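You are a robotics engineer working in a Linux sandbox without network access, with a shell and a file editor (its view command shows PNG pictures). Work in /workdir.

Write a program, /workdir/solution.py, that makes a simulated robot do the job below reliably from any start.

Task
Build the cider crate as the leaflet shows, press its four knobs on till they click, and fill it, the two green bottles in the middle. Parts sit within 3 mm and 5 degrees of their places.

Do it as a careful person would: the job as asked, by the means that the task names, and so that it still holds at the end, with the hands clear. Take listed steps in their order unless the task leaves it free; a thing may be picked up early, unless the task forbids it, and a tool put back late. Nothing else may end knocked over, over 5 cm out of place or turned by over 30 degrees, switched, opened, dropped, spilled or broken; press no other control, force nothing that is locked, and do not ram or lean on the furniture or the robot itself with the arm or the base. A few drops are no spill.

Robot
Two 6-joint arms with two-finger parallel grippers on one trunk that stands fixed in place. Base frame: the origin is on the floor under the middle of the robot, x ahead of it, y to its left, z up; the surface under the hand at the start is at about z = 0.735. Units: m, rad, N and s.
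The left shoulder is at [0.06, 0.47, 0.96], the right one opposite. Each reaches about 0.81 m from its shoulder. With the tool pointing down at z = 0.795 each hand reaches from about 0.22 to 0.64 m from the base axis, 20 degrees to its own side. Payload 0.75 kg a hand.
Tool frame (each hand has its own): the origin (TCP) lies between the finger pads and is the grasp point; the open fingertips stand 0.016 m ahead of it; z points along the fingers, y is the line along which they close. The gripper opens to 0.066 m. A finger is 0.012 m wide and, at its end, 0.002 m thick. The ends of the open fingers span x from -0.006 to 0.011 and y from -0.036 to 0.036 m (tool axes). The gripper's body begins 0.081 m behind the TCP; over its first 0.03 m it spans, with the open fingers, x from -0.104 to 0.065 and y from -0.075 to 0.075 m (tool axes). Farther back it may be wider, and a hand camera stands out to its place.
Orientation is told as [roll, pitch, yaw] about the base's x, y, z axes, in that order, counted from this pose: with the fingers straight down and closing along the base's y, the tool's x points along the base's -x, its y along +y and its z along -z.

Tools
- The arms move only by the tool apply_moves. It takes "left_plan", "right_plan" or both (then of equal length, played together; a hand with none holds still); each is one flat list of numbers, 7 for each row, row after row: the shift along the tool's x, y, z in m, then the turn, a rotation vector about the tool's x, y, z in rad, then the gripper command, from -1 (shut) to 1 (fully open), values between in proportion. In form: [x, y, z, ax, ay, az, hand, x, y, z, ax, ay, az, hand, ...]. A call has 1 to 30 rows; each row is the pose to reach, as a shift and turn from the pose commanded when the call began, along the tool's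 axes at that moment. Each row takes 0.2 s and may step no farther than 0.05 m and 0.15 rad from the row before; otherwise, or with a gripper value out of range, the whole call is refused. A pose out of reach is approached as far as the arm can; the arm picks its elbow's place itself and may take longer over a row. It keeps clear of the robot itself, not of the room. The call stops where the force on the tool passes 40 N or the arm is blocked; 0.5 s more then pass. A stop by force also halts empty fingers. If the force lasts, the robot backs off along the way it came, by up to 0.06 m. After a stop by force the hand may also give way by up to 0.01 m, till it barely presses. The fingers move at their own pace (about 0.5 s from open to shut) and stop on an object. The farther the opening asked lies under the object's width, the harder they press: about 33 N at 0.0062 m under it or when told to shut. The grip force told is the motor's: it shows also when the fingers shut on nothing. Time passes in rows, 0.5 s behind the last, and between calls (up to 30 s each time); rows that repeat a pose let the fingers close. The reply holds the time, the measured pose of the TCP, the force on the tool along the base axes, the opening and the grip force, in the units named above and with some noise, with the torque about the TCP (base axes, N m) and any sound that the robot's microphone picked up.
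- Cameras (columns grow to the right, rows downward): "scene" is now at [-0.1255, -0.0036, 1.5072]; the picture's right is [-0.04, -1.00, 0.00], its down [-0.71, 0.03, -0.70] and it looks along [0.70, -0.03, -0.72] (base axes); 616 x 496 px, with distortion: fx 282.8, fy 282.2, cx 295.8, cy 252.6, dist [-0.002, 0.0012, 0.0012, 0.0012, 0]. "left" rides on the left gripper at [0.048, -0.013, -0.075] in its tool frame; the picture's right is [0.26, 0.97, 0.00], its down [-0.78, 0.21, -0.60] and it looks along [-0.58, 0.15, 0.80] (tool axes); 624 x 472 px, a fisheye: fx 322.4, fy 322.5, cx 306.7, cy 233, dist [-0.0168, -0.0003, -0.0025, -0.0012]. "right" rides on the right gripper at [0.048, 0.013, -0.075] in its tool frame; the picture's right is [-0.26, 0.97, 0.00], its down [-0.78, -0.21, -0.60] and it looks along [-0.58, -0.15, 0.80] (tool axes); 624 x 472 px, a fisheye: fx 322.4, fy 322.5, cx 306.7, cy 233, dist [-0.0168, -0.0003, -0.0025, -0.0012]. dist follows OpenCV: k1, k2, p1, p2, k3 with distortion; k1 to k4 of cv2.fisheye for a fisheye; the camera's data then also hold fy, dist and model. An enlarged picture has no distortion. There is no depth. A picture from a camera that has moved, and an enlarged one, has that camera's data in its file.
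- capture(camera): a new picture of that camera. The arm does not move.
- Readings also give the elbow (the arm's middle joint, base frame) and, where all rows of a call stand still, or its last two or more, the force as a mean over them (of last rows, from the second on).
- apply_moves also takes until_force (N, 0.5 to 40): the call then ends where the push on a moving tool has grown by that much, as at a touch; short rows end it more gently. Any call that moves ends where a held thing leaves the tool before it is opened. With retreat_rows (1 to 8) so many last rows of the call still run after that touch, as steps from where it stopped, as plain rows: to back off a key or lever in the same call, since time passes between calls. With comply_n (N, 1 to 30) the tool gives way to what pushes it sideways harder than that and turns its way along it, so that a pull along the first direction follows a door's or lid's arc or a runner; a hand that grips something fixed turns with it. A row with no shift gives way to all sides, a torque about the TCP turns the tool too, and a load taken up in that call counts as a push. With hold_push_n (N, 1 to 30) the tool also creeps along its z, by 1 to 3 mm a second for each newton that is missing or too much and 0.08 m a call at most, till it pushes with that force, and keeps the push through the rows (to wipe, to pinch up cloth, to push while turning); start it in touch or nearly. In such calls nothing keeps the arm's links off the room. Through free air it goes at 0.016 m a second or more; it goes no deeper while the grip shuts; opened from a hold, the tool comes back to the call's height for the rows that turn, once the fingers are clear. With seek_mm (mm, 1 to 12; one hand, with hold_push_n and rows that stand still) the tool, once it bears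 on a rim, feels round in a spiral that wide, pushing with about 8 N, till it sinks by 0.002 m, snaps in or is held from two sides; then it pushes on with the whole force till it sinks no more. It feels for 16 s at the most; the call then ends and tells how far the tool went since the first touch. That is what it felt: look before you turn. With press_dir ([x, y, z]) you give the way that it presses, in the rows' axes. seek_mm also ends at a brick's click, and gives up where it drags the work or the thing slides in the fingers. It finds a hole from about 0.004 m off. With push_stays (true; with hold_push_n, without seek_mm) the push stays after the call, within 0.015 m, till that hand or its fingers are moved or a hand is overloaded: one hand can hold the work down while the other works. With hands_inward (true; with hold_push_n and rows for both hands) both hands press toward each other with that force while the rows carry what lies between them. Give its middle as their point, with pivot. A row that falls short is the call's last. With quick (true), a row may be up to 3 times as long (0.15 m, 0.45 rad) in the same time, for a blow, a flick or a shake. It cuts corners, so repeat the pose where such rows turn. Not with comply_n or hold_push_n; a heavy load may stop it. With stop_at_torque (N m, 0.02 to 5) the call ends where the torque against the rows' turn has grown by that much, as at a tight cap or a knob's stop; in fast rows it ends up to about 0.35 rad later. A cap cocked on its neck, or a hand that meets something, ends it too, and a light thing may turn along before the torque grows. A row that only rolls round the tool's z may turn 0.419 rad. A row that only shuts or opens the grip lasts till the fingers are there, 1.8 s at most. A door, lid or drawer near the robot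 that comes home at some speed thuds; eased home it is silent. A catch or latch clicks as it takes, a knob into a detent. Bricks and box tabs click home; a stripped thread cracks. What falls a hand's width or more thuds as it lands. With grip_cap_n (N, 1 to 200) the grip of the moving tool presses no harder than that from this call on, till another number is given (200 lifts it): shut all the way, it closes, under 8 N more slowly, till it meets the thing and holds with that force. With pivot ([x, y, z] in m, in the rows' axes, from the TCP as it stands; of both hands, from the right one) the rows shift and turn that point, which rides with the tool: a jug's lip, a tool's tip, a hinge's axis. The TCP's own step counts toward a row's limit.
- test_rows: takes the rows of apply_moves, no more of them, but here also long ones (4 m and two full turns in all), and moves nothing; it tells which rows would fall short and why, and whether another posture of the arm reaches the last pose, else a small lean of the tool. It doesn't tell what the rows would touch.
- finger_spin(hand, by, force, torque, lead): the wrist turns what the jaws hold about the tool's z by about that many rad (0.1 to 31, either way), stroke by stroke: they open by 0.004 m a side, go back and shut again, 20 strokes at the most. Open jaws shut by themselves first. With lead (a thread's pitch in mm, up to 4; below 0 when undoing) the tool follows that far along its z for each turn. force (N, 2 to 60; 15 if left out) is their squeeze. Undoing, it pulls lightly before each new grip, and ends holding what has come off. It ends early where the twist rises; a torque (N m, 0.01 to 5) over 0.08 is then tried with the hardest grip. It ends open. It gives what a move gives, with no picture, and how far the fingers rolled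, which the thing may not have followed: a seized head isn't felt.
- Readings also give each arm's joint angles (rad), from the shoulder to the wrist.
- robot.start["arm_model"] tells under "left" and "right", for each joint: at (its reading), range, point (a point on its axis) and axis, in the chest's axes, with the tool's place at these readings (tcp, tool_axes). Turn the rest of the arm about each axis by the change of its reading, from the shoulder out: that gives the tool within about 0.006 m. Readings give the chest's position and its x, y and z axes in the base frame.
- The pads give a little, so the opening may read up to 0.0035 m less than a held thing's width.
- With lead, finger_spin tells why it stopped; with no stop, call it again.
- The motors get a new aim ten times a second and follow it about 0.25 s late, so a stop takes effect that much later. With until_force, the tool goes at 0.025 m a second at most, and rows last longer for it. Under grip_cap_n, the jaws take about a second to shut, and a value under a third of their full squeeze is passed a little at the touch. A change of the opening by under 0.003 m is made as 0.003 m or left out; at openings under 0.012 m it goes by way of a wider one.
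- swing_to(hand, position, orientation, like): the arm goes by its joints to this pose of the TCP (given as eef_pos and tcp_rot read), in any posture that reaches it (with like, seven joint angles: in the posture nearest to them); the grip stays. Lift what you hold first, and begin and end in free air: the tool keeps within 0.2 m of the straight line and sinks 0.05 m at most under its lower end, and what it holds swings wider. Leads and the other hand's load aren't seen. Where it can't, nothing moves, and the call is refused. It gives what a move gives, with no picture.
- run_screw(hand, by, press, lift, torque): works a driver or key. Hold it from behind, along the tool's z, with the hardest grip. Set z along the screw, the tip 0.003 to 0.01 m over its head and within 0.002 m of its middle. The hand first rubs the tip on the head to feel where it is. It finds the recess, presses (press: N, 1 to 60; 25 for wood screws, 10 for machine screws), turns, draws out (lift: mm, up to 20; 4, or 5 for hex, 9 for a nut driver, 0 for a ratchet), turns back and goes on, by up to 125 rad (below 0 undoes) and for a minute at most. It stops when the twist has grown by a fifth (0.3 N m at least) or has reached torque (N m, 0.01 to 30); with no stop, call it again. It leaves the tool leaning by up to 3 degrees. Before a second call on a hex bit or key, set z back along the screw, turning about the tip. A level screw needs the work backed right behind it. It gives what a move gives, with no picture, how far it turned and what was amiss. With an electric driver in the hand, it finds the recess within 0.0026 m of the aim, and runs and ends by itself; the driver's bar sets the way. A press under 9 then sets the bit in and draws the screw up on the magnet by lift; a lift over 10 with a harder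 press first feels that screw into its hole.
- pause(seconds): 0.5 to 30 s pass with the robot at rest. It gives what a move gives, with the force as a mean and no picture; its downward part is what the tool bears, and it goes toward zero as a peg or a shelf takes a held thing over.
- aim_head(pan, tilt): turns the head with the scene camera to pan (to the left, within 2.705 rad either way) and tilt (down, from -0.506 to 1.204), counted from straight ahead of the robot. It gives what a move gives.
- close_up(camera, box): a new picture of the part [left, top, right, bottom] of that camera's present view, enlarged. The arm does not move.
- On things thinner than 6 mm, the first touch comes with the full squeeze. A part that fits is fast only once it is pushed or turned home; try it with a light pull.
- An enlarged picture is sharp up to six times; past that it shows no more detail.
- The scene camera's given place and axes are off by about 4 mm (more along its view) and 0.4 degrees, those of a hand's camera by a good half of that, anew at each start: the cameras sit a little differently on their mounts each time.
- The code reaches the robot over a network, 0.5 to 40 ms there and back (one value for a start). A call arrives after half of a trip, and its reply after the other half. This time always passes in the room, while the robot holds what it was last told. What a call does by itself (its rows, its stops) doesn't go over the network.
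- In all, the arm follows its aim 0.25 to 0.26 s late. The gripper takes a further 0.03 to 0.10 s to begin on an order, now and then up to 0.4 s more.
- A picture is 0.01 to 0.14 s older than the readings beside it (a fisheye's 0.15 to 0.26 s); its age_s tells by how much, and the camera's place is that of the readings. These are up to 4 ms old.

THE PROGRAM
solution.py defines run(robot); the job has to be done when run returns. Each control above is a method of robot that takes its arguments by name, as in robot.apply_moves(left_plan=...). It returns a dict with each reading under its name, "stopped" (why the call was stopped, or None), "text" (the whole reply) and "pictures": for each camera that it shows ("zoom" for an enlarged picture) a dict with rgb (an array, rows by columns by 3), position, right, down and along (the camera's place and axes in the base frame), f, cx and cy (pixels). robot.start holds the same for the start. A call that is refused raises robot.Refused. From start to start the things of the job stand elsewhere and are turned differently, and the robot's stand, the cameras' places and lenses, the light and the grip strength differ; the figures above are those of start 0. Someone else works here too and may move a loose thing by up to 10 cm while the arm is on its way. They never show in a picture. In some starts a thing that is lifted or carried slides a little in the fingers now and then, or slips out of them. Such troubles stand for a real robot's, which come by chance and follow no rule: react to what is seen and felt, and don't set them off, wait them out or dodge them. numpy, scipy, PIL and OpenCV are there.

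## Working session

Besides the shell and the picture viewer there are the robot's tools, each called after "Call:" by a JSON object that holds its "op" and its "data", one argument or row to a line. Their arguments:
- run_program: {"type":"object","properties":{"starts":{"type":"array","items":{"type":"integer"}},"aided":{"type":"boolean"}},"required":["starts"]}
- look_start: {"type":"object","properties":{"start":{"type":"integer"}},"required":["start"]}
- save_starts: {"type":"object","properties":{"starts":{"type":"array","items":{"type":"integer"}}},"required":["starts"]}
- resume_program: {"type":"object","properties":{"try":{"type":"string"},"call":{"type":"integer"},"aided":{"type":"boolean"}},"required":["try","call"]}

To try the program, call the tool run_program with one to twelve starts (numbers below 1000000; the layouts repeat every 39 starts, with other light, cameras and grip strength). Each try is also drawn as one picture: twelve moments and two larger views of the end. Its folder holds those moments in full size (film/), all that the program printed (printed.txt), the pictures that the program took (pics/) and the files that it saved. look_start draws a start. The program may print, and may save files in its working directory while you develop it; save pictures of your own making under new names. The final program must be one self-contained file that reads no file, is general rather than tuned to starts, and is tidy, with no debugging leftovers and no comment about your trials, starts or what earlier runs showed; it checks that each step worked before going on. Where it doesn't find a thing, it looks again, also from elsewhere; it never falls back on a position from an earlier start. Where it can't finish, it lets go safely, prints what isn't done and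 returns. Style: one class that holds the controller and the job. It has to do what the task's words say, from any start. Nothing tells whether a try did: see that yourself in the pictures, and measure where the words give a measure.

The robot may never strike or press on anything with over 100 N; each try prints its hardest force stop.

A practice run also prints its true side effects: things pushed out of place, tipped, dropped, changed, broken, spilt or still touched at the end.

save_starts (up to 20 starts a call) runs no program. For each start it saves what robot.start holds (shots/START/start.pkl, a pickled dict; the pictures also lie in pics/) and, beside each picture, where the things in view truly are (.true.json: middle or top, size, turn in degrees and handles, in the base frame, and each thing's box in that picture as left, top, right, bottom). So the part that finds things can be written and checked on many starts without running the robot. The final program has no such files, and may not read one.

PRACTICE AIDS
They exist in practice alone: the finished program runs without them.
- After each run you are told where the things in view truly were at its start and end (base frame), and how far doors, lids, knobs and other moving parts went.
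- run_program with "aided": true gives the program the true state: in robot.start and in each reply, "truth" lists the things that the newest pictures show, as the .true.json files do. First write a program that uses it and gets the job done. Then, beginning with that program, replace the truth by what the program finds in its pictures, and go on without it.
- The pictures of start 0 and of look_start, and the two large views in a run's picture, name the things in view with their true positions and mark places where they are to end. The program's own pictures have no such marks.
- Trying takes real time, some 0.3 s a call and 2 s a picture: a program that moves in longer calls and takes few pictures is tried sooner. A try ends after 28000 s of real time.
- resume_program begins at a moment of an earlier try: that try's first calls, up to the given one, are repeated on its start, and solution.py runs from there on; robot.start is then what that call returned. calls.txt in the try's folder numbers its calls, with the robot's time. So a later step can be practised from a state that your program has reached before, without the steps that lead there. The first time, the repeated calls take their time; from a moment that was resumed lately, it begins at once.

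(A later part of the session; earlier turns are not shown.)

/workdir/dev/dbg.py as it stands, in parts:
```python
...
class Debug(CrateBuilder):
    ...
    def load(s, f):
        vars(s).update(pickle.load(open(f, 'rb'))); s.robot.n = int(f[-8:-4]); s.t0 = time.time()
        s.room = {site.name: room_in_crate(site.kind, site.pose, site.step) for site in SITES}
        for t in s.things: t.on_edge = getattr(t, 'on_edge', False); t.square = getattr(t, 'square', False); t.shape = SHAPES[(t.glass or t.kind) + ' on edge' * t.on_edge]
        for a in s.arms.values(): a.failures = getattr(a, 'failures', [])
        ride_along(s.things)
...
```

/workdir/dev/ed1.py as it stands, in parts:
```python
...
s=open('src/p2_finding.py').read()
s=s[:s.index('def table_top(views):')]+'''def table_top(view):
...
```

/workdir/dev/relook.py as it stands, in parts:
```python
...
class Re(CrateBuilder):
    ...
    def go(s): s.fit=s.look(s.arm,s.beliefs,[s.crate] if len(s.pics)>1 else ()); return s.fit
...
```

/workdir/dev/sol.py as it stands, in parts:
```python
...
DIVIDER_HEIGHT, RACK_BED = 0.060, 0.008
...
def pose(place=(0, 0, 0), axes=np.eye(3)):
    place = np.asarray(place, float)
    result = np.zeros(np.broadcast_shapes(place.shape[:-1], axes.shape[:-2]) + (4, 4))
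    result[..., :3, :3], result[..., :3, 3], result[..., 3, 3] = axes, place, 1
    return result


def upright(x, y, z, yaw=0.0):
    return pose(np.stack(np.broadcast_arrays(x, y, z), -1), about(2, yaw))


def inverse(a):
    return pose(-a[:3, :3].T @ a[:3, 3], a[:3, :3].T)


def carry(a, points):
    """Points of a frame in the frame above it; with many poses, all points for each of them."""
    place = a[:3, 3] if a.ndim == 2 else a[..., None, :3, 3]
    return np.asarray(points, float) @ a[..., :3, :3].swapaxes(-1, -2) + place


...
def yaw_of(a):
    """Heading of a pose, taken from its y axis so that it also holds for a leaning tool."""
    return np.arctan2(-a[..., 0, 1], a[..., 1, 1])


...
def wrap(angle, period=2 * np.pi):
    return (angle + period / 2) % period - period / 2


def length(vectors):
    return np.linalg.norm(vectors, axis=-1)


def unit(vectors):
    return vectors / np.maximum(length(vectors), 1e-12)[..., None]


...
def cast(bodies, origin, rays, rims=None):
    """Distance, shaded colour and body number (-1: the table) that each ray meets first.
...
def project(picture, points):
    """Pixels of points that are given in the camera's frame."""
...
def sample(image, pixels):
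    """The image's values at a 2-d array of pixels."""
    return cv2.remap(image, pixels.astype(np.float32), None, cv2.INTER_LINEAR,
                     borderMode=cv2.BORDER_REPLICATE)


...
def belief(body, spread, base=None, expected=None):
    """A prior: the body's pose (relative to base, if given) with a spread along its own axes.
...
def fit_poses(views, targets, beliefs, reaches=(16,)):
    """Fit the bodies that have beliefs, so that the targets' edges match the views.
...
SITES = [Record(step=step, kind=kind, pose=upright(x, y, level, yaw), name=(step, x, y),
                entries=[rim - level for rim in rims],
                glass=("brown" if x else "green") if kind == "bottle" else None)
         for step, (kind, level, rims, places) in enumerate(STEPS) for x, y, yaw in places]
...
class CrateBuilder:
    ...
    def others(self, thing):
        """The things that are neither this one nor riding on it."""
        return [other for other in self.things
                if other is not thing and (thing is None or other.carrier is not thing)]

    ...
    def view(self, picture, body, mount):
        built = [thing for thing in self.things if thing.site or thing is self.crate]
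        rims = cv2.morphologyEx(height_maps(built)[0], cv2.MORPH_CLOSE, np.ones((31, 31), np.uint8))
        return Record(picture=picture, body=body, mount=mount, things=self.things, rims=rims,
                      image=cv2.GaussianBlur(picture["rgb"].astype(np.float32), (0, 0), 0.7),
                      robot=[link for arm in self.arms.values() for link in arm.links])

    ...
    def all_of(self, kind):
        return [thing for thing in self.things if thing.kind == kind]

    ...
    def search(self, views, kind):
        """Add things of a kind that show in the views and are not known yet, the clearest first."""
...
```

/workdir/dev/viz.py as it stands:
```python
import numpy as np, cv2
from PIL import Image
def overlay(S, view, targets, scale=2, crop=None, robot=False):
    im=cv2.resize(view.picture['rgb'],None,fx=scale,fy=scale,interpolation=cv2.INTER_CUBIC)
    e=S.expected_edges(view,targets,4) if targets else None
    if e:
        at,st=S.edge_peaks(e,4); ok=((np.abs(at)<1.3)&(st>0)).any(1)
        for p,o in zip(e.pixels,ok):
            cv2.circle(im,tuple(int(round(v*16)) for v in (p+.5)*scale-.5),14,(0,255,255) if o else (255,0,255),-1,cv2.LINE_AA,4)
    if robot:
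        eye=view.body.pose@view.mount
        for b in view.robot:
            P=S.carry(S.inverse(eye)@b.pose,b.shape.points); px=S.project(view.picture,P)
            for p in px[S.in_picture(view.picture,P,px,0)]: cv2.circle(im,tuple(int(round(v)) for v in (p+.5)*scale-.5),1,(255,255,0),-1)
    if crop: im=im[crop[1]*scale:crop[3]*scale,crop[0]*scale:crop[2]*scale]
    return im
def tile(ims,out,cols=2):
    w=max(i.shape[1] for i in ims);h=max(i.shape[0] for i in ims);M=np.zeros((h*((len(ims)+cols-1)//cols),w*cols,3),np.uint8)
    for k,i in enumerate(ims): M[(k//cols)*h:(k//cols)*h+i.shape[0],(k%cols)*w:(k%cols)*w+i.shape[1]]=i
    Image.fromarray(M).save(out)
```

```bash
cd /workdir; dev/lg 039_start190 163 226 'xxxxx' 150 | grep -v "^\[.*\] \(crate\|look\)" | head -75
```

```text
[163 344s] divider [0.5 -0.6 -0.] [6.7 0.3 1.2] sd [0.3 0.2 0.4] 115/130 0.83
[164 346s] r 1 rows z 131.6 miss [-1.6 -0.6 -2.3] [-6.6 7.1 5.6] F [-9.7 -12.9 0.5] open 4.8
[165 347s] r 1 rows z 133.9 miss [0.5 1.8 0.1] [3.4 2. 2.5] F [-5.8 -7.5 2.1] open 4.8
[166 348s] r 1 rows z 133.6 miss [0.1 1.1 0.6] [7.7 -1.1 -3.8] F [-4.8 -7.2 1.3] open 4.8
[167 349s] r 1 rows z 129.8 miss [0.7 -1. -0.5] [-3.5 -0.2 2.] F [-9.3 -11.7 1.9] open 4.8
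[168 350s] r 1 rows z 130.2 miss [1.1 -0.3 0.1] [-1. -4.1 0.7] F [-4.2 -6. 0.7] open 4.8
[169 352s] r 1 rows z 129.9 miss [0.7 -0.4 -0.1] [-1.4 -2. -0.2] F [-3.6 -4.1 0.3] open 4.8
[170 353s] r 1 rows z 129.5 miss [-0.1 -0.1 -0.4] [-0.8 -1.6 -0.7] F [-6.4 -8.7 1.5] open 4.8
[171 354s] r 1 rows z 129.2 miss [-0.6 0.7 1.8] [4. 4.4 -1.2] F [-6.5 -8.9 1.2] open 4.8
[172 355s] r 1 rows z 123.7 miss [-0. 0.7 -0.8] [3.8 -0.3 -0.2] F [-5.8 -7.9 2.4] open 4.8
[173 356s] r 1 rows z 123.7 miss [1.3 1.2 2.3] [5.5 -8.4 -0.4] F [-1.4 -1.4 3.5] open 4.8
[174 357s] r 1 rows z 115.8 miss [2.2 3.2 4.9] [6.1 -4.5 -1.1] F [-1.8 -4.3 3.8] open 4.8
[175 358s] r 1 rows z 109.7 miss [2.9 4.8 8.7] [21.1 -14.5 -3.] F [2. 1.5 3.4] open 4.8
[175 358s] lower 12 calls, ends [3.7 5.9 43.8] [21.1 -14.5 -3.]
[176 360s] r 3 rows z 143.2 miss [-0.1 0.5 1.2] [-0.8 3.1 3.5] F [-0.4 -0.2 -5.9] open 4.8
[178 360s] divider [-0.2 -0.1 -0.1] [-0.7 -0.2 1.4] sd [0.3 0.2 0.4] 122/133 0.85
[179 361s] r 1 rows z 135.6 miss [1.1 -0.2 1.6] [3.5 0.3 -0.7] F [-4.3 -4.7 2.2] open 4.8
[180 362s] r 1 rows z 128.0 miss [0.7 -1.5 -2.1] [-5.6 3.3 -3.7] F [-9.3 -14. 0.4] open 4.8
[181 364s] r 1 rows z 128.7 miss [-2.2 1.9 -0.1] [4.7 4.2 3.2] F [-5.9 -7.9 2.2] open 4.8
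[182 365s] r 1 rows z 128.1 miss [-0.7 0.1 -0.3] [-4. -0.1 -0.9] F [-6.7 -8.9 1.3] open 4.8
[183 366s] r 1 rows z 127.7 miss [-0.3 -0.1 0.5] [-1.4 -0.5 -0.4] F [-8.8 -11.4 0.5] open 4.8
[184 367s] r 1 rows z 123.4 miss [-0.6 -0.4 -0.8] [-4.5 1.6 -0.4] F [-8. -9.8 1.9] open 4.8
[185 368s] r 1 rows z 123.4 miss [1.3 0.1 2.1] [3.9 -5. 1.1] F [-4. -6.4 2.8] open 4.8
[186 369s] r 1 rows z 119.0 miss [3.8 4.2 8.2] [22.6 -13.3 -0.6] F [2.3 1.1 3.1] open 4.8
[186 369s] lower 8 calls, ends [4.5 5.4 53.4] [22.6 -13.3 -0.6]
[187 371s] r 2 rows z 143.8 miss [1.2 -0.6 2.] [8.4 -12.8 -3.3] F [8. 9.9 -5.4] open 4.8
[189 371s] divider [0.2 0.2 -0.] [1.6 0.8 2.] sd [0.3 0.2 0.4] 118/133 0.82
[190 372s] r 1 rows z 133.6 miss [-1.2 -3.4 -0.2] [-3. 4.3 -0.8] F [-8. -11.3 0.9] open 4.8
[191 373s] r 1 rows z 133.4 miss [-1.1 0.5 -0.4] [-2.8 2.9 -1.5] F [-9.7 -14.1 0.9] open 4.8
[192 374s] r 1 rows z 131.2 miss [0. 2.2 1.3] [3.6 -1.4 0.4] F [-10. -12.7 0.9] open 4.8
[193 376s] r 1 rows z 129.8 miss [0.6 -0.9 -0.4] [-3.4 1.7 2.] F [-7.4 -8.7 1.4] open 4.8
[194 377s] r 1 rows z 129.5 miss [0.9 -0.4 -0.6] [-0.3 0.5 2.5] F [-8.6 -11.7 0.9] open 4.8
[195 378s] r 1 rows z 129.5 miss [-0.4 0.9 0.1] [0.7 0.1 0.8] F [-8.8 -13.5 1.3] open 4.8
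[196 379s] r 1 rows z 129.1 miss [-0.9 0.5 -0.1] [0.4 2.3 4.9] F [-7.1 -8.7 0.4] open 4.8
[197 380s] r 1 rows z 129.5 miss [1.6 1.5 2.2] [8.6 -9.8 -1.] F [-4.3 -6.1 1.] open 4.8
[198 381s] r 1 rows z 125.3 miss [0.8 -0.3 0.9] [1. 0.1 -9.3] F [-5.4 -9. 1.1] open 4.8
[199 382s] r 1 rows z 120.1 miss [1. 0.3 -1.4] [-0.8 1.4 -9.4] F [-3.1 -4.2 1.8] open 4.8
[200 384s] r 1 rows z 118.9 miss [3.8 3.9 8.2] [14.5 -11.5 -10.] F [1.6 1.7 2.9] open 4.8
[200 384s] lower 11 calls, ends [4.6 4.6 52.9] [11. -8.8 -9.7]
[201 385s] r 2 rows z 141.7 miss [1.7 1.6 -0.1] [3. -1.1 -4.6] F [1.9 2.5 -6.6] open 4.8
[203 385s] divider [-0. 0. -0.] [0.4 -1.1 -0.9] sd [0.3 0.2 0.4] 125/135 0.86
[204 386s] r 1 rows z 134.5 miss [0.2 3.5 0.9] [5.5 -4.4 -1.7] F [-10.1 -13.8 1.] open 4.8
[205 388s] r 1 rows z 132.1 miss [-1.1 0.3 -0.7] [-2.9 0.2 1.2] F [-6.5 -7.4 0.8] open 4.8
[206 389s] r 1 rows z 133.0 miss [1.1 1.5 3.3] [3.8 -5.1 -2.] F [2.8 4.5 3.] open 4.8
[207 390s] r 1 rows z 127.8 miss [1. -0.9 -1.9] [2.6 0. 0.6] F [3.4 6.3 2.7] open 4.8
[208 391s] r 1 rows z 127.0 miss [0.9 -1.9 -2.7] [-3.4 2.2 -2.8] F [-3.8 -5.3 -1.6] open 4.8
[209 392s] r 1 rows z 129.5 miss [-0.2 -0.7 -0.1] [-3.2 1.9 -2.9] F [-7.5 -11. -0.7] open 4.8
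[210 393s] r 1 rows z 131.1 miss [0.6 0.9 1.3] [3.5 -5.5 4.5] F [-4.4 -7.3 -0.9] open 4.8
[211 394s] r 1 rows z 130.5 miss [-0.1 0.2 3.7] [3.3 -4.3 5.] F [-3.1 -4. 0.1] open 4.8
[212 395s] r 1 rows z 127.3 miss [0.1 0.4 3.5] [1.3 -3.9 4.4] F [-5.4 -8. 2.1] open 4.8
[213 396s] r 1 rows z 124.0 miss [0.1 0.5 3.1] [3.2 -5.2 4.4] F [-5.6 -8.2 3.6] open 4.8
[214 398s] r 1 rows z 113.5 miss [0.3 0.8 2.5] [-1.1 -1.2 2.9] F [-9.8 -14.2 2.2] open 4.8
[215 399s] r 1 rows z 102.0 miss [-1. -0.9 1.3] [1.7 0.6 -3.3] F [-0.4 0.8 2.1] open 4.8
[216 400s] r 1 rows z 100.0 miss [-0.3 0.5 2.4] [3.2 -0.6 -5.1] F [3.2 3.1 2.] open 4.8
[217 401s] r 1 rows z 99.1 miss [0. 1. 4.5] [7.2 -3.4 -3.] F [1.4 2. 3.] open 4.8
[218 402s] r 1 rows z 95.3 miss [-0.5 0.9 3.7] [5.8 -1.2 -0.4] F [1.3 2.6 3.8] open 4.8
[219 403s] r 1 rows z 85.9 miss [0.2 0.2 4.3] [6.7 -0.8 -1.7] F [1.7 3. 3.8] open 4.8
[220 404s] r 1 rows z 74.9 miss [-0.1 -0.3 3.3] [0.7 1.8 3.3] F [1.5 3.7 2.4] open 4.8
[221 406s] r 1 rows z 67.0 miss [0.3 -0.2 2.9] [1.9 -4. 1.4] F [-2.6 -1.9 3.2] open 4.8
[221 406s] lower 18 calls, ends [0.4 -0.2 1.] [7.8 -8.2 1.1]
[222 407s] r 1 ROWS z 66.7 miss [-0.1 -0.4 -0.3] [-1.6 1.2 2.] F [4.1 5.2 -0.1] open 4.8
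[224 410s] r 5 rows z 120.6 miss [-0.8 -1. 1.] [-2.5 3.4 0.8] F [0.3 0.9 -7.1] open 20.0
[226 410s] divider [0.3 -0.7 0.] [1.8 0.9 -4.5] sd [0.3 0.2 0.4] 151/159 0.93
[226 410s] INSPECT divider 0.22 [0.4 0.5 0.] [-0.1 0.1 -0.3]
[226 410s] PLACED divider True
[226 410s] STATION (0.4560 0.1460 0.0) 84.1 12 1715 157 1708 1719 166 1815
[226 410s] WAY left short - RELAY cost 6.9 lean 20 (0.6349 0.2553 -179.3) (0.5150 0.6750 -120.0)
```

```bash
cd /workdir; cat > dev/ev5.py <<'E'
"region-based yaw of the dividers in the sights, against the truth"
from relook import *
import multiprocessing as mp,time
def turn_seen(b,view,divider,show=None):
    frame=b.crate.pose@next(s.pose for s in SITES if s.name==divider.site)
    x,y=np.meshgrid(np.arange(-0.062,0.0625,0.001),np.arange(-0.014,0.0141,0.0005))
    points=carry(frame,np.stack([x,y,0*x+DIVIDER_HEIGHT],-1).reshape(-1,3))
    eye=view.body.pose@view.mount; rays=unit(points-eye[:3,3])
    bodies=b.others(divider)+view.robot
    depth,_,owner=cast(bodies,eye[:3,3],rays)
    bott=np.array([t.kind=='bottle' for t in bodies]+[False])[owner]
    open_=((depth>length(points-eye[:3,3])+0.004)&~bott).reshape(x.shape)
    open_=cv2.erode(open_.astype(np.uint8),np.ones((ER,1),np.uint8))>0
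    rgb=sample(view.image,project(view.picture,carry(inverse(eye),points)).reshape(*x.shape,2))
    light=rgb.min(-1) if MODE==0 else np.log(rgb.min(-1)+20)
    angles=np.radians(np.arange(-10,10.1,0.25))
    inside=np.clip((0.003-np.abs(y[open_]-np.tan(angles)[:,None]*x[open_]))/0.001+0.5,0,1)
    score=np.array([np.corrcoef(i,light[open_])[0,1] for i in inside])
    if show is not None:
        g=(255*(rgb/255.)**0.55).astype(np.uint8); m=g.copy(); m[~open_]=(m[~open_]*0.3+(0,0,120)).astype(np.uint8)
        show.append(cv2.resize(np.vstack([g,m]),None,fx=4,fy=2,interpolation=cv2.INTER_NEAREST))
    k=np.nanargmax(score); good=np.degrees(angles[score>score[k]-0.05])
    return np.degrees(angles[k]),score[k],good.min(),good.max(),open_.sum()
ER=3; MODE=0
def one(a):
    d,n,site=a; b=Re(f'{d}/look_{n:04d}.pkl'); fit=b.go()
    T=pickle.load(open(d+'/truth_%04d.pkl'%n,'rb')); c=[t for t in T if t['name']=='crate floor']
    t=[t for t in b.all_of('divider') if t.site==site][0]
    tt=[x for x in T if 'divider' in x['name'] and np.hypot(*(np.array(x['centre'][:2])-t.pose[:2,3]))<.015]
    true=(tt[0]['yaw']-c[0]['yaw'])%180-90 if tt and c else np.nan
    show=[]; r=turn_seen(b,fit.views[0],t,show)
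    return d,n,true,np.degrees(wrap(yaw_of(t.seat)-np.pi/2,np.pi)),r,show[0]
if __name__=='__main__':
    np.set_printoptions(precision=2,suppress=True,linewidth=200); C=[]
    for d in sorted(sum([glob.glob(a) for a in sys.argv[1:]],[])):
        C+=[(d,int(re.search(r'\[(\d+)',l)[1]),eval(re.search(r'SIGHT (\(.*\))',l)[1])) for l in open(d+'/log.txt') if 'SIGHT' in l]
    with mp.Pool(2) as p: R=p.map(one,C)
    pickle.dump(R,open('/tmp/ev5.pkl','wb'))
    for d,n,true,old,r,_ in R: print(d[-3:],n,'true',true,'old %.1f'%old,np.array(r),'<<<' if abs(r[0]-true)>1.5 else '')
E
cd dev; time OMP_NUM_THREADS=1 python ev5.py '/workdir/runs/039_*' 2>&1 | tail -90
```

```text
numpy/lib/_function_base_impl.py:571: RuntimeWarning: Mean of empty slice.
  avg = a.mean(axis, **keepdims_kw)
numpy/_core/_methods.py:136: RuntimeWarning: invalid value encountered in divide
  ret = um.true_divide(
numpy/lib/_function_base_impl.py:3057: RuntimeWarning: Degrees of freedom <= 0 for slice
  c = cov(x, y, rowvar, dtype=dtype)
numpy/lib/_function_base_impl.py:2914: RuntimeWarning: divide by zero encountered in divide
  c *= np.true_divide(1, fact)
numpy/lib/_function_base_impl.py:2914: RuntimeWarning: invalid value encountered in multiply
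  c *= np.true_divide(1, fact)
multiprocessing.pool.RemoteTraceback: 
"""
Traceback (most recent call last):
  File "/workdir/dev/ev5.py", line 31, in one
    show=[]; r=turn_seen(b,fit.views[0],t,show)
               ~~~~~~~~~^^^^^^^^^^^^^^^^^^^^^^^
  File "/workdir/dev/ev5.py", line 22, in turn_seen
    k=np.nanargmax(score); good=np.degrees(angles[score>score[k]-0.05])
ValueError: All-NaN slice encountered
"""

The above exception was the direct cause of the following exception:

Traceback (most recent call last):
  File "/workdir/dev/ev5.py", line 37, in <module>
    with mp.Pool(2) as p: R=p.map(one,C)
                            ~~~~~^^^^^^^
ValueError: All-NaN slice encountered
real	0m17.584s
user	0m30.145s
sys	0m0.642s
```

```bash
cd /workdir/dev; python - <<'E'
s=open('ev5.py').read()
s=s.replace("score=np.array([np.corrcoef(i,light[open_])[0,1] for i in inside])","score=np.nan_to_num([np.corrcoef(i,light[open_])[0,1] for i in inside]) if open_.sum()>5 else 0*angles")
s=s.replace("from relook import *","from relook import *\nimport warnings; warnings.simplefilter('ignore')")
open('ev5.py','w').write(s)
E
time OMP_NUM_THREADS=1 python ev5.py '/workdir/runs/039_*' 2>&1 | tail -90
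```

```text
149 826 true 0.0 old -0.1 [  -0.5     0.42   -1.5     0.25 3237.  ] 
149 829 true 2.0 old 1.4 [   6.5     0.39    3.5     9.25 3106.  ] <<<
152 1036 true -1.0 old -0.4 [  -0.25    0.56   -1.25    1.   3062.  ] 
152 1039 true -3.0 old -2.4 [  -4.      0.68   -6.25   -2.75 2898.  ] 
152 1079 true -2.0 old -1.2 [  -1.5     0.64   -2.75   -0.5  3219.  ] 
152 1082 true 4.0 old 2.8 [   5.      0.54    3.5     7.5  2717.  ] 
152 1110 true 0.0 old 0.4 [   0.75    0.65   -0.25    1.75 3258.  ] 
152 1113 true -4.0 old 6.8 [  -5.5     0.48  -10.     -3.5  2667.  ] 
152 1194 true 0.0 old 0.6 [   0.25    0.61   -0.5     1.25 3090.  ] 
152 1197 true -4.0 old 12.0 [  -4.      0.56   -5.75   -2.75 2785.  ] 
152 1217 true 0.0 old 0.4 [   0.5     0.64   -0.5     1.5  3225.  ] 
152 1220 true -4.0 old 11.9 [  -4.      0.62   -5.5    -2.75 2463.  ] 
152 1247 true 0.0 old 0.5 [   0.75    0.63   -0.25    1.75 3133.  ] 
152 1250 true -4.0 old 12.9 [  -4.75    0.61   -8.     -3.25 2626.  ] 
152 1270 true 0.0 old 0.6 [   0.5     0.69   -0.25    1.5  3130.  ] 
152 1273 true -4.0 old 12.9 [  -5.75    0.63   -9.75   -3.75 2584.  ] <<<
152 1293 true 1.0 old 1.1 [   1.25    0.64    0.25    2.25 3137.  ] 
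152 1296 true -4.0 old 12.7 [  -5.      0.61   -8.25   -3.   2558.  ] 
152 1338 true 1.0 old 1.1 [   1.25    0.61    0.25    2.25 3111.  ] 
152 1341 true -4.0 old 13.5 [  -5.25    0.63   -7.5    -3.5  2592.  ] 
152 1369 true 1.0 old 0.8 [   1.      0.66    0.      2.   3191.  ] 
152 1372 true -4.0 old 14.0 [  -4.      0.59   -5.5    -2.5  2401.  ] 
152 1392 true 1.0 old 0.8 [   0.75    0.63   -0.25    1.75 3253.  ] 
152 1395 true -4.0 old 12.4 [  -6.      0.62   -9.25   -4.25 2333.  ] <<<
153 885 true 0.0 old 0.1 [  -1.25    0.19   -3.25    0.75 2868.  ] 
153 888 true 2.0 old 1.7 [   4.      0.51    2.5     6.75 2932.  ] <<<
153 911 true 0.0 old 0.2 [  10.      0.19   -3.     10.   2835.  ] <<<
153 914 true -3.0 old 3.9 [  -6.75    0.59  -10.     -3.5  2952.  ] <<<
153 938 true 0.0 old 0.1 [   0.75    0.36   -0.5     2.   3015.  ] 
153 941 true -3.0 old 4.3 [  -4.5     0.63   -7.25   -2.75 2756.  ] 
153 968 true 0.0 old 0.1 [  -1.5     0.21   -3.      0.5  2836.  ] <<<
153 971 true -3.0 old 0.2 [  -4.5     0.67   -7.     -2.75 2924.  ] 
155 767 true 0.0 old 0.5 [-10.  -0. -10.  10.   0.] <<<
155 773 true -1.0 old -0.6 [  -2.5     0.48   -6.5    -1.   2578.  ] 
157 902 true 1.0 old 0.6 [   0.75    0.61   -0.25    2.25 3119.  ] 
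157 908 true -1.0 old -1.2 [   7.      0.35    1.25   10.   2779.  ] <<<
158 890 true -3.0 old -3.0 [-10.  -0. -10.  10.   0.] <<<
158 938 true -3.0 old -3.2 [  -4.      0.65   -5.25   -3.25 2784.  ] 
158 984 true 2.0 old 2.2 [   2.75    0.51    1.5     4.   2955.  ] 
158 1053 true -8.0 old -2.1 [  -7.5     0.59  -10.     -6.25 3066.  ] 
158 1092 true 2.0 old 2.0 [   2.5     0.57    1.25    3.75 3048.  ] 
158 1117 true 0.0 old -0.2 [  -0.5     0.41   -1.75   10.   2931.  ] 
158 1123 true -1.0 old -0.9 [   1.75    0.24   -0.25   10.   3083.  ] <<<
161 869 true 1.0 old 0.0 [  10.      0.2     8.75   10.   3128.  ] <<<
161 872 true 0.0 old -0.6 [  -4.      0.29   -6.     -2.   2948.  ] <<<
172 1022 true 0.0 old -0.4 [  -0.75    0.47   -2.      0.5  2957.  ] 
172 1025 true 0.0 old 0.1 [  -0.25    0.48   -1.      1.   3153.  ] 
185 924 true 1.0 old 1.0 [   3.5     0.42    1.75   10.   2437.  ] <<<
185 930 true 1.0 old 1.1 [   1.25    0.72    0.25    2.   3268.  ] 
186 871 true 0.0 old 0.0 [ -10.      0.24  -10.      1.25 2803.  ] <<<
186 874 true 0.0 old 0.2 [  -0.25    0.39   -9.75    1.   3222.  ] 
190 1227 true 2.0 old 1.7 [   2.5     0.48    1.5     3.5  2855.  ] 
190 1252 true -3.0 old -2.6 [  -5.      0.45   -8.     -3.25 2788.  ] <<<
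190 1274 true 1.0 old 0.8 [   1.75    0.42    0.75    3.   2797.  ] 
190 1277 true -4.0 old 1.7 [  -4.5     0.64   -6.5    -3.25 3002.  ] 
190 1305 true 1.0 old 1.1 [   2.      0.21    0.5    10.   2825.  ] 
190 1308 true -4.0 old 1.9 [  -5.      0.72   -7.     -3.75 3011.  ] 
190 1332 true 1.0 old 1.3 [  10.     0.3  -10.    10.  2827. ] <<<
190 1335 true -4.0 old -3.2 [  -5.5     0.54  -10.     -3.   2745.  ] 
190 1365 true 1.0 old 0.5 [  10.      0.28    8.75   10.   2806.  ] <<<
190 1368 true 3.0 old -4.1 [   4.      0.56    2.75    6.   2775.  ] 
190 1410 true 1.0 old 0.9 [   1.75    0.35    0.75    3.   2822.  ] 
190 1413 true 4.0 old 1.1 [   4.75    0.53    3.      7.75 2733.  ] 
real	0m18.772s
user	0m35.945s
sys	0m0.503s
```

```bash
cd /workdir/dev; python - <<'E'
import pickle,cv2,numpy as np
R=pickle.load(open('/tmp/ev5.pkl','rb'))
want=[(149,829),(152,1113),(153,911),(153,914),(157,908),(161,869),(185,924),(186,871),(190,1277),(190,1332),(158,1053),(172,1025)]
T=[]
for d,n,true,old,r,im in R:
    if (int(d[-3:]),n) in want:
        im=np.ascontiguousarray(im[...,::-1]); cv2.putText(im,f'{d[-3:]} {n} true {true}',(5,14),0,0.5,(0,255,255),1); T.append(np.pad(im,((3,3),(3,3),(0,0)),constant_values=255))
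cv2.imwrite('/workdir/v/a.jpg',np.vstack([np.hstack(T[i:i+3]) for i in range(0,12,3)]))
E
```

```text
(no output)
```

View /workdir/v/a.jpg

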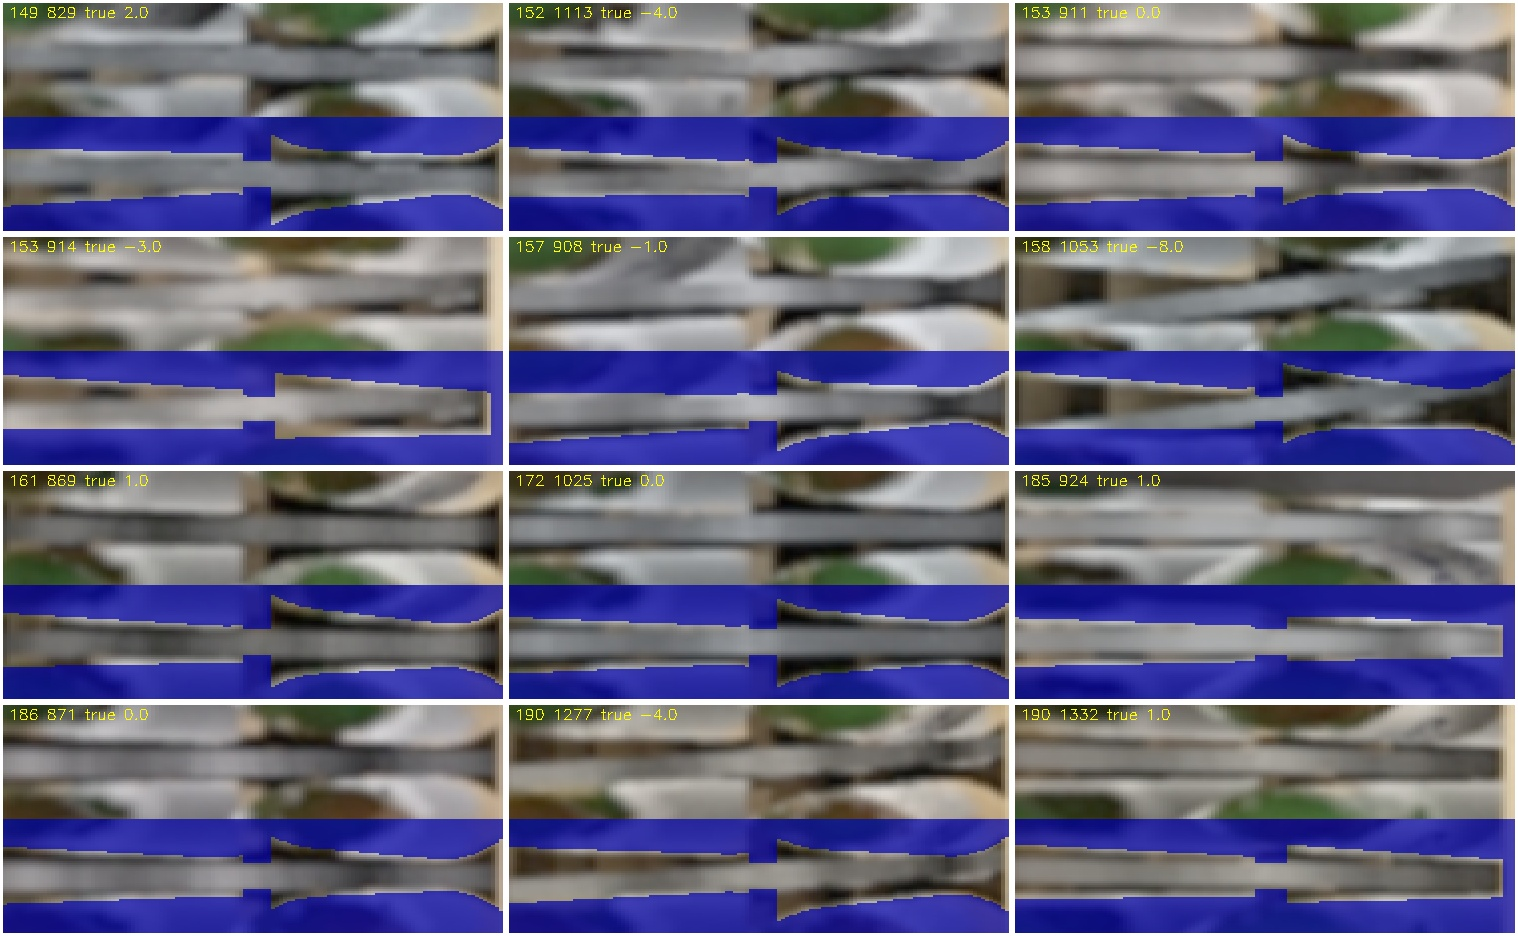

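```bash
cd /workdir/dev; cat > ev6.py <<'E'
"cache rectified patches of the sights (and of all looks with 6 bottles in the crate)"
from relook import *
import multiprocessing as mp,warnings; warnings.simplefilter('ignore')
def patch(b,view,divider):
    frame=b.crate.pose@next(s.pose for s in SITES if s.name==divider.site)
    x,y=np.meshgrid(np.arange(-0.062,0.0625,0.001),np.arange(-0.018,0.0181,0.0005))
    points=carry(frame,np.stack([x,y,0*x+DIVIDER_HEIGHT],-1).reshape(-1,3))
    eye=view.body.pose@view.mount; rays=unit(points-eye[:3,3])
    bodies=b.others(divider)+view.robot
    depth,_,owner=cast(bodies,eye[:3,3],rays)
    bott=np.array([t.kind=='bottle' for t in bodies]+[False])[owner]
    rgb=sample(view.image,project(view.picture,carry(inverse(eye),points)).reshape(*x.shape,2))
    return Record(x=x,y=y,rgb=rgb,beyond=(depth-length(points-eye[:3,3])).reshape(x.shape),bottle=bott.reshape(x.shape),eye=carry(inverse(frame),eye[:3,3]))
def one(a):
    d,n,site=a; b=Re(f'{d}/look_{n:04d}.pkl'); fit=b.go()
    T=pickle.load(open(d+'/truth_%04d.pkl'%n,'rb')); c=[t for t in T if t['name']=='crate floor']
    t=[t for t in b.all_of('divider') if t.site==site][0]
    tt=[x for x in T if 'divider' in x['name'] and np.hypot(*(np.array(x['centre'][:2])-t.pose[:2,3]))<.015]
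    true=(tt[0]['yaw']-c[0]['yaw'])%180-90 if tt and c else np.nan
    P=[patch(b,v,t) for v in fit.views]; M=[]
    nominal=next(s.pose for s in SITES if s.name==t.site)
    for a in range(-8,9,2):
        t.pose=b.crate.pose@nominal@upright(0,0,0,np.radians(a))
        r=fit_poses(fit.views,[t],[belief(t,np.array([0.0003,0.0003,0.0002,0.003,0.003,0.02]))],())
        M.append((np.degrees(wrap(yaw_of(inverse(b.crate.pose)@t.pose)-np.pi/2,np.pi)),np.trace(r.found[id(t)]),np.trace(r.expected[id(t)])))
    return d,n,true,P,np.array(M)
if __name__=='__main__':
    C=[]
    for d in sorted(sum([glob.glob(a) for a in sys.argv[1:]],[])):
        C+=[(d,int(re.search(r'\[(\d+)',l)[1]),eval(re.search(r'SIGHT (\(.*\))',l)[1])) for l in open(d+'/log.txt') if 'SIGHT' in l]
    with mp.Pool(2) as p: R=p.map(one,C)
    pickle.dump(R,open('/tmp/ev6.pkl','wb'))
E
OMP_NUM_THREADS=1 python ev6.py '/workdir/runs/039_*'
cat > ev7.py <<'E'
import pickle,numpy as np,cv2,itertools
R=pickle.load(open('/tmp/ev6.pkl','rb')); np.set_printoptions(precision=1,suppress=True,linewidth=220)
true=np.array([r[2] for r in R])
for k in (0,.2,.4,.6):
    e=np.array([r[4][np.argmax(r[4][:,1]-k*r[4][:,2]),0] for r in R])-true; print('edges',k,'rms %.2f'%np.sqrt((e**2).mean()),'bad',(abs(e)>1.6).sum(),e[abs(e)>1.6])
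A=np.radians(np.arange(-10,10.1,.25))
def score(p,inn,out,lo,hi,maskout):
    L=np.log(p.rgb.min(-1)+20).astype(np.float32); op=((p.beyond>.002)&~p.bottle).astype(np.float32)
    xs=p.x[0]; S=0
    def at(img,off): 
        yy=((np.tan(A)[:,None]*xs+off+.018)/.0005).astype(np.float32); return cv2.remap(img,np.tile(np.arange(len(xs),dtype=np.float32),(len(A),1)),yy,cv2.INTER_LINEAR)
    for s in (-1,1):
        w=at(op,s*inn)*at(op,s*.003 if maskout else s*inn)
        S=S+(w*np.clip(np.minimum(at(L,s*inn),at(L,0))-at(L,s*out),lo,hi)).sum(1)
    return S
for inn,out,lo,hi,mo in itertools.product((.0015,.002),(.0038,.0045),(-.3,-.1,0),(.3,.6),(0,1)):
    S=[score(r[3][0],inn,out,lo,hi,mo) for r in R]; ok=np.array([s.max()>3 for s in S])
    e=(np.array([np.degrees(A[s.argmax()]) for s in S])-true)[ok]; print(inn,out,lo,hi,mo,ok.sum(),'rms %.2f'%np.sqrt((e**2).mean()),'bad',(abs(e)>1.6).sum(),e[abs(e)>1.6])
E
python ev7.py
```

```text
edges 0 rms 1.35 bad 7 [ 1.6  3.9  2.3  2.7  2.6  1.8 -6.2]
edges 0.2 rms 1.34 bad 7 [ 1.6  3.9  2.3  2.7  2.6  1.8 -6.2]
edges 0.4 rms 1.09 bad 6 [1.6 3.9 2.3 2.7 2.6 1.8]
edges 0.6 rms 1.00 bad 3 [1.6 2.6 3.9]
0.0015 0.0038 -0.3 0.3 0 61 rms 1.12 bad 10 [1.8 2.5 2.5 2.5 3.  2.2 2.2 2.8 2.2 1.8]
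0.0015 0.0038 -0.3 0.3 1 61 rms 2.09 bad 11 [ 1.8  1.8  2.5  2.2  2.5  2.8  2.2 14.   2.8  1.8  2.2]
0.0015 0.0038 -0.3 0.6 0 61 rms 1.01 bad 8 [2.5 2.  2.2 2.8 1.8 2.2 2.5 2.2]
0.0015 0.0038 -0.3 0.6 1 61 rms 1.02 bad 10 [1.8 2.5 2.  2.2 2.5 2.  1.8 2.5 1.8 2.2]
0.0015 0.0038 -0.1 0.3 0 61 rms 1.13 bad 9 [2.5 2.5 2.5 3.  2.2 3.5 2.8 1.8 2. ]
0.0015 0.0038 -0.1 0.3 1 61 rms 1.13 bad 10 [1.8 2.5 2.  2.5 2.8 2.2 3.2 2.8 2.  2. ]
0.0015 0.0038 -0.1 0.6 0 61 rms 1.00 bad 9 [2.5 2.  2.2 2.8 2.2 2.2 2.2 1.8 2. ]
0.0015 0.0038 -0.1 0.6 1 61 rms 0.99 bad 10 [1.8 2.5 2.  2.2 2.5 2.  1.8 2.2 1.8 2. ]
0.0015 0.0038 0 0.3 0 61 rms 1.15 bad 10 [2.5 2.5 2.5 3.  2.5 3.5 2.2 2.5 2.  2. ]
0.0015 0.0038 0 0.3 1 61 rms 1.15 bad 10 [2.5 2.5 2.2 2.5 2.8 2.5 3.2 2.5 2.  2. ]
0.0015 0.0038 0 0.6 0 61 rms 1.08 bad 9 [2.5 2.5 2.2 2.8 2.2 3.  2.2 1.8 2.5]
0.0015 0.0038 0 0.6 1 61 rms 1.02 bad 10 [1.8 2.5 2.  2.2 2.5 2.2 1.8 2.2 1.8 2.5]
0.0015 0.0045 -0.3 0.3 0 61 rms 2.26 bad 9 [ 7.5  2.5  2.5  2.2  2.8  2.2 14.  -1.8  1.8]
0.0015 0.0045 -0.3 0.3 1 61 rms 2.24 bad 9 [ 7.   2.5  2.   2.   2.5  2.  14.   1.8 -1.8]
0.0015 0.0045 -0.3 0.6 0 61 rms 0.98 bad 7 [2.5 1.8 2.2 2.2 2.2 3.  1.8]
0.0015 0.0045 -0.3 0.6 1 61 rms 0.97 bad 7 [1.8 2.5 2.  2.2 2.5 2.2 1.8]
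0.0015 0.0045 -0.1 0.3 0 61 rms 1.10 bad 7 [2.5 2.5 2.2 3.  2.2 3.5 2. ]
0.0015 0.0045 -0.1 0.3 1 61 rms 1.04 bad 8 [1.8 2.5 2.  2.2 2.5 2.2 1.8 2.5]
0.0015 0.0045 -0.1 0.6 0 61 rms 1.03 bad 6 [2.5 2.  2.5 3.  2.2 3. ]
0.0015 0.0045 -0.1 0.6 1 61 rms 1.04 bad 7 [1.8 2.5 2.  2.2 2.5 2.2 3. ]
0.0015 0.0045 0 0.3 0 61 rms 1.15 bad 8 [ 2.5  2.5  2.5  3.   2.5  3.5  2.8 -1.8]
0.0015 0.0045 0 0.3 1 61 rms 1.16 bad 10 [ 2.   2.5  2.5  2.2  2.2  2.8  2.5  3.2  2.5 -1.8]
0.0015 0.0045 0 0.6 0 61 rms 1.04 bad 7 [2.5 2.  2.5 3.  2.2 3.2 1.8]
0.0015 0.0045 0 0.6 1 61 rms 1.04 bad 8 [1.8 2.5 2.  2.2 2.5 2.2 3.  1.8]
0.002 0.0038 -0.3 0.3 0 61 rms 1.00 bad 9 [1.8 2.2 1.8 2.2 2.2 1.8 2.8 2.8 2. ]
0.002 0.0038 -0.3 0.3 1 61 rms 1.01 bad 9 [1.8 1.8 2.5 2.  2.  2.2 1.8 2.8 2. ]
0.002 0.0038 -0.3 0.6 0 61 rms 0.94 bad 9 [1.8 1.8 1.8 1.8 2.2 1.8 2.8 2.2 2. ]
0.002 0.0038 -0.3 0.6 1 61 rms 0.91 bad 8 [1.8 2.  1.8 2.  1.8 1.8 2.2 2. ]
0.002 0.0038 -0.1 0.3 0 61 rms 0.96 bad 9 [1.8 2.2 1.8 2.2 2.2 1.8 2.8 2.5 2. ]
0.002 0.0038 -0.1 0.3 1 61 rms 1.01 bad 10 [1.8 2.  2.  2.  2.2 2.  2.8 2.5 1.8 2. ]
0.002 0.0038 -0.1 0.6 0 61 rms 0.93 bad 9 [1.8 1.8 1.8 1.8 2.2 1.8 2.8 2.  2. ]
0.002 0.0038 -0.1 0.6 1 61 rms 0.93 bad 8 [1.8 2.  1.8 2.  1.8 2.5 2.  2. ]
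0.002 0.0038 0 0.3 0 61 rms 1.02 bad 10 [1.8 2.2 1.8 2.2 2.2 2.2 2.8 2.  2.2 2. ]
0.002 0.0038 0 0.3 1 61 rms 1.03 bad 10 [2.5 2.  2.  2.  2.2 2.  2.8 2.2 2.  2. ]
0.002 0.0038 0 0.6 0 61 rms 0.93 bad 9 [1.8 1.8 1.8 1.8 2.2 1.8 2.8 2.  2. ]
0.002 0.0038 0 0.6 1 61 rms 0.94 bad 9 [1.8 2.  1.8 1.8 2.  1.8 2.5 2.  2. ]
0.002 0.0045 -0.3 0.3 0 61 rms 1.30 bad 8 [ 7.2  1.8  1.8  1.8  2.2  1.8  2.8 -1.8]
0.002 0.0045 -0.3 0.3 1 61 rms 2.20 bad 8 [ 7.2  1.8  1.8  1.8  2.   1.8 14.  -1.8]
0.002 0.0045 -0.3 0.6 0 61 rms 0.88 bad 6 [1.8 1.8 1.8 2.2 1.8 2.8]
0.002 0.0045 -0.3 0.6 1 61 rms 0.88 bad 5 [1.8 1.8 2.  1.8 2.5]
0.002 0.0045 -0.1 0.3 0 61 rms 0.94 bad 8 [ 1.8  1.8  1.8  1.8  2.2  1.8  2.8 -1.8]
0.002 0.0045 -0.1 0.3 1 61 rms 0.97 bad 7 [1.8 1.8 2.  1.8 2.  2.  2.8]
0.002 0.0045 -0.1 0.6 0 61 rms 0.88 bad 6 [1.8 1.8 1.8 2.2 1.8 2.8]
0.002 0.0045 -0.1 0.6 1 61 rms 0.89 bad 6 [1.8 1.8 1.8 2.  1.8 2.5]
0.002 0.0045 0 0.3 0 61 rms 0.97 bad 9 [ 1.8  1.8  1.8  1.8  2.2  2.2  2.8  2.  -1.8]
0.002 0.0045 0 0.3 1 61 rms 1.01 bad 10 [ 2.   1.8  1.8  2.   1.8  2.2  2.   2.8  2.  -1.8]
0.002 0.0045 0 0.6 0 61 rms 0.88 bad 7 [1.8 1.8 1.8 1.8 2.2 1.8 2.8]
0.002 0.0045 0 0.6 1 61 rms 0.89 bad 6 [1.8 1.8 1.8 2.  1.8 2.5]
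```

```bash
cd /workdir/dev; cat > ev8.py <<'E'
import pickle,numpy as np,cv2,itertools
R=pickle.load(open('/tmp/ev6.pkl','rb')); np.set_printoptions(precision=1,suppress=True,linewidth=220)
true=np.array([r[2] for r in R]); order=np.argsort(true,kind='stable'); true=true[order]; R=[R[i] for i in order]; big=abs(true)>=2
print('true ',true[big])
for k in (.5,.6,.7):
    e=np.array([r[4][np.argmax(r[4][:,1]-k*r[4][:,2]),0] for r in R]); print('edges',e[big],'small max',abs(e-true)[~big].max().round(1))
A=np.radians(np.arange(-10,10.1,.25))
def score(p,inn,out,lo,hi,sh):
    L=np.log(p.rgb.min(-1)+20).astype(np.float32); op=((p.beyond>.002)&~p.bottle).astype(np.float32)
    xs=p.x[0]; S=0
    def at(img,off): 
        yy=((np.tan(A)[:,None]*xs+off+sh+.018)/.0005).astype(np.float32); return cv2.remap(img,np.tile(np.arange(len(xs),dtype=np.float32),(len(A),1)),yy,cv2.INTER_LINEAR)
    for s in (-1,1):
        S=S+(at(op,s*inn)*np.clip(np.minimum(at(L,s*inn),at(L,0))-at(L,s*out),lo,hi)).sum(1)
    return S
for inn,out,lo,hi,m in itertools.product((.002,.0024),(.004,.0045),(-.3,),(.6,1.),(0,.0006,.001)):
    S=[np.max([score(r[3][0],inn,out,lo,hi,sh) for sh in np.linspace(-m,m,5)],0) for r in R]; ok=np.array([s.max()>3 for s in S])
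    e=np.array([np.degrees(A[s.argmax()]) for s in S])*ok; print(inn,out,hi,m,'rms %.2f'%np.sqrt(((e-true)[ok]**2).mean()),e[big].round().astype(int),abs(e-true)[~big].max().round(1))
E
python ev8.py
```

```text
true  [-8. -4. -4. -4. -4. -4. -4. -4. -4. -4. -4. -4. -4. -3. -3. -3. -3. -3. -3. -3. -2.  2.  2.  2.  2.  2.  3.  4.  4.]
edges [-6.6 -2.5 -2.4 -2.6 -2.7 -2.4 -2.5 -2.8 -2.8 -0.1 -2.6 -4.7 -3.4 -2.2 -0.7 -0.3 -0.4 -3.6 -2.8 -2.4 -2.   0.9  1.2  2.5  2.2  2.   1.8  3.8  3.8] small max 1.6
edges [-6.6 -2.5 -2.4 -2.6 -2.7 -2.4 -2.5 -2.8 -2.8 -3.7 -2.6 -4.7 -3.4 -2.2 -1.9 -1.9 -0.4 -3.6 -2.8 -2.4 -2.   0.9  1.2  2.5  2.2  2.   1.8  3.8  7.9] small max 1.6
edges [-7.7 -2.5 -2.4 -2.6 -2.7 -2.4 -3.6 -3.6 -3.6 -3.7 -2.6 -4.7 -3.4 -2.2 -1.9 -1.9 -0.4 -3.6 -2.8 -2.4 -2.   0.9  1.2  2.5  2.2  2.   1.8  3.8  7.9] small max 1.6
0.002 0.004 0.6 0 rms 0.86 [-7 -3 -2 -2 -2 -2 -2 -2 -2 -4 -2 -4 -3 -2 -1 -2 -2  0 -3 -3 -1  2  2  2  2  2  3  4  3] 1.0
0.002 0.004 0.6 0.0006 rms 0.86 [-7 -3 -2 -2 -2 -2 -2 -2 -2 -3 -3 -4 -3 -2 -1 -2 -2  0 -3 -3 -1  1  2  2  2  2  3  4  3] 1.0
0.002 0.004 0.6 0.001 rms 0.85 [-7 -3 -2 -2 -2 -2 -2 -2 -2 -3 -2 -4 -3 -2 -1 -2 -2  0 -3 -3 -1  1  2  2  2  2  3  4  3] 1.2
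0.002 0.004 1.0 0 rms 0.83 [-7 -3 -2 -2 -2 -2 -2 -2 -2 -4 -2 -4 -3 -2 -1 -2 -2  0 -3 -3 -1  2  2  2  1  2  2  4  3] 1.0
0.002 0.004 1.0 0.0006 rms 0.85 [-6 -3 -2 -2 -2 -2 -2 -2 -2 -3 -2 -4 -3 -2 -1 -2 -2  0 -3 -3 -1  1  2  2  2  2  2  4  3] 1.0
0.002 0.004 1.0 0.001 rms 0.85 [-6 -3 -2 -2 -2 -2 -2 -2 -2 -4 -2 -4 -3 -2 -1 -2 -2  0 -3 -3 -1  1  2  2  2  2  2  4  3] 1.5
0.002 0.0045 0.6 0 rms 0.84 [-7 -4 -2 -2 -2 -2 -2 -2 -1 -4 -3 -4 -3 -3 -3 -3 -2  0 -4 -3 -1  2  2  2  1  2  3  4  4] 1.5
0.002 0.0045 0.6 0.0006 rms 0.91 [-7 -3 -2 -2 -2 -2 -2 -2 -1 -4 -3 -4 -4 -3 -2 -3 -2  0 -4 -3 -1  2  2  2  2  2  3  4  4] 2.0
0.002 0.0045 0.6 0.001 rms 0.95 [-7 -3 -2 -2 -2 -2 -2 -2 -1 -4 -4 -4 -4 -3 -2 -3 -2  0 -4 -3 -1  2  2  2  2  2  3  4  3] 2.0
0.002 0.0045 1.0 0 rms 0.80 [-7 -3 -2 -2 -2 -2 -2 -2 -2 -4 -3 -4 -3 -3 -2 -3 -2  0 -4 -3 -1  2  2  2  2  2  3  4  3] 1.2
0.002 0.0045 1.0 0.0006 rms 0.82 [-7 -3 -2 -2 -2 -2 -2 -2 -2 -4 -3 -4 -4 -3 -2 -3 -2  0 -4 -3 -1  2  2  2  2  2  3  4  3] 2.2
0.002 0.0045 1.0 0.001 rms 0.86 [-6 -3 -2 -2 -2 -2 -2 -2 -2 -4 -3 -4 -4 -3 -2 -3 -2  0 -4 -3 -1  2  2  2  2  2  3  4  3] 2.0
0.0024 0.004 0.6 0 rms 0.78 [-7 -3 -3 -2 -3 -3 -2 -3 -2 -3 -2 -4 -3 -2 -1 -3 -2  0 -3 -3 -1  2  2  2  2  2  3  4  3] 1.0
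0.0024 0.004 0.6 0.0006 rms 0.78 [-7 -3 -3 -2 -3 -3 -2 -3 -2 -3 -3 -4 -3 -2 -1 -2 -2  0 -3 -3 -1  1  2  2  2  2  3  4  3] 1.0
0.0024 0.004 0.6 0.001 rms 0.81 [-7 -3 -3 -2 -3 -3 -2 -3 -2 -3 -3 -4 -4 -2 -1 -3 -2  0 -3 -3 -1  1  2  2  2  2  3  4  3] 1.5
0.0024 0.004 1.0 0 rms 0.73 [-7 -3 -3 -2 -3 -3 -2 -3 -2 -4 -3 -4 -3 -2 -2 -2 -2  0 -3 -3 -1  2  2  2  1  2  2  4  3] 1.0
0.0024 0.004 1.0 0.0006 rms 0.75 [-7 -3 -2 -2 -3 -3 -2 -3 -2 -4 -3 -4 -4 -2 -2 -2 -2  0 -3 -3 -1  1  2  2  2  2  2  4  3] 1.0
0.0024 0.004 1.0 0.001 rms 0.79 [-7 -3 -3 -2 -3 -3 -2 -3 -2 -4 -3 -4 -4 -2 -2 -2 -2  0 -3 -3 -1  1  2  2  2  2  2  4  3] 1.5
0.0024 0.0045 0.6 0 rms 0.73 [-7 -4 -3 -3 -3 -3 -2 -3 -2 -4 -3 -4 -3 -3 -3 -3 -3  0 -4 -3 -1  2  2  2  2  2  3  4  3] 1.2
0.0024 0.0045 0.6 0.0006 rms 0.78 [-7 -3 -3 -2 -3 -2 -2 -3 -2 -4 -3 -4 -4 -3 -3 -3 -3  0 -4 -3 -1  2  2  2  2  2  3  4  3] 1.5
0.0024 0.0045 0.6 0.001 rms 0.87 [-7 -3 -3 -2 -3 -2 -2 -3 -2 -4 -3 -4 -4 -3 -3 -3 -3  0 -4 -3 -1  2  2  2  2  2  3  4  3] 1.5
0.0024 0.0045 1.0 0 rms 0.69 [-7 -3 -3 -3 -3 -3 -2 -3 -2 -4 -3 -4 -3 -3 -2 -3 -2  0 -4 -3 -1  2  2  2  2  2  3  4  3] 1.2
0.0024 0.0045 1.0 0.0006 rms 0.72 [-7 -3 -3 -3 -3 -3 -2 -3 -2 -4 -3 -4 -4 -3 -2 -3 -2  0 -4 -3 -1  2  2  2  2  2  3  4  3] 1.8
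0.0024 0.0045 1.0 0.001 rms 0.79 [-7 -3 -3 -3 -3 -3 -2 -3 -2 -4 -3 -4 -4 -3 -2 -3 -2  0 -4 -3 -1  2  2  2  2  2  3  4  3] 1.5
```

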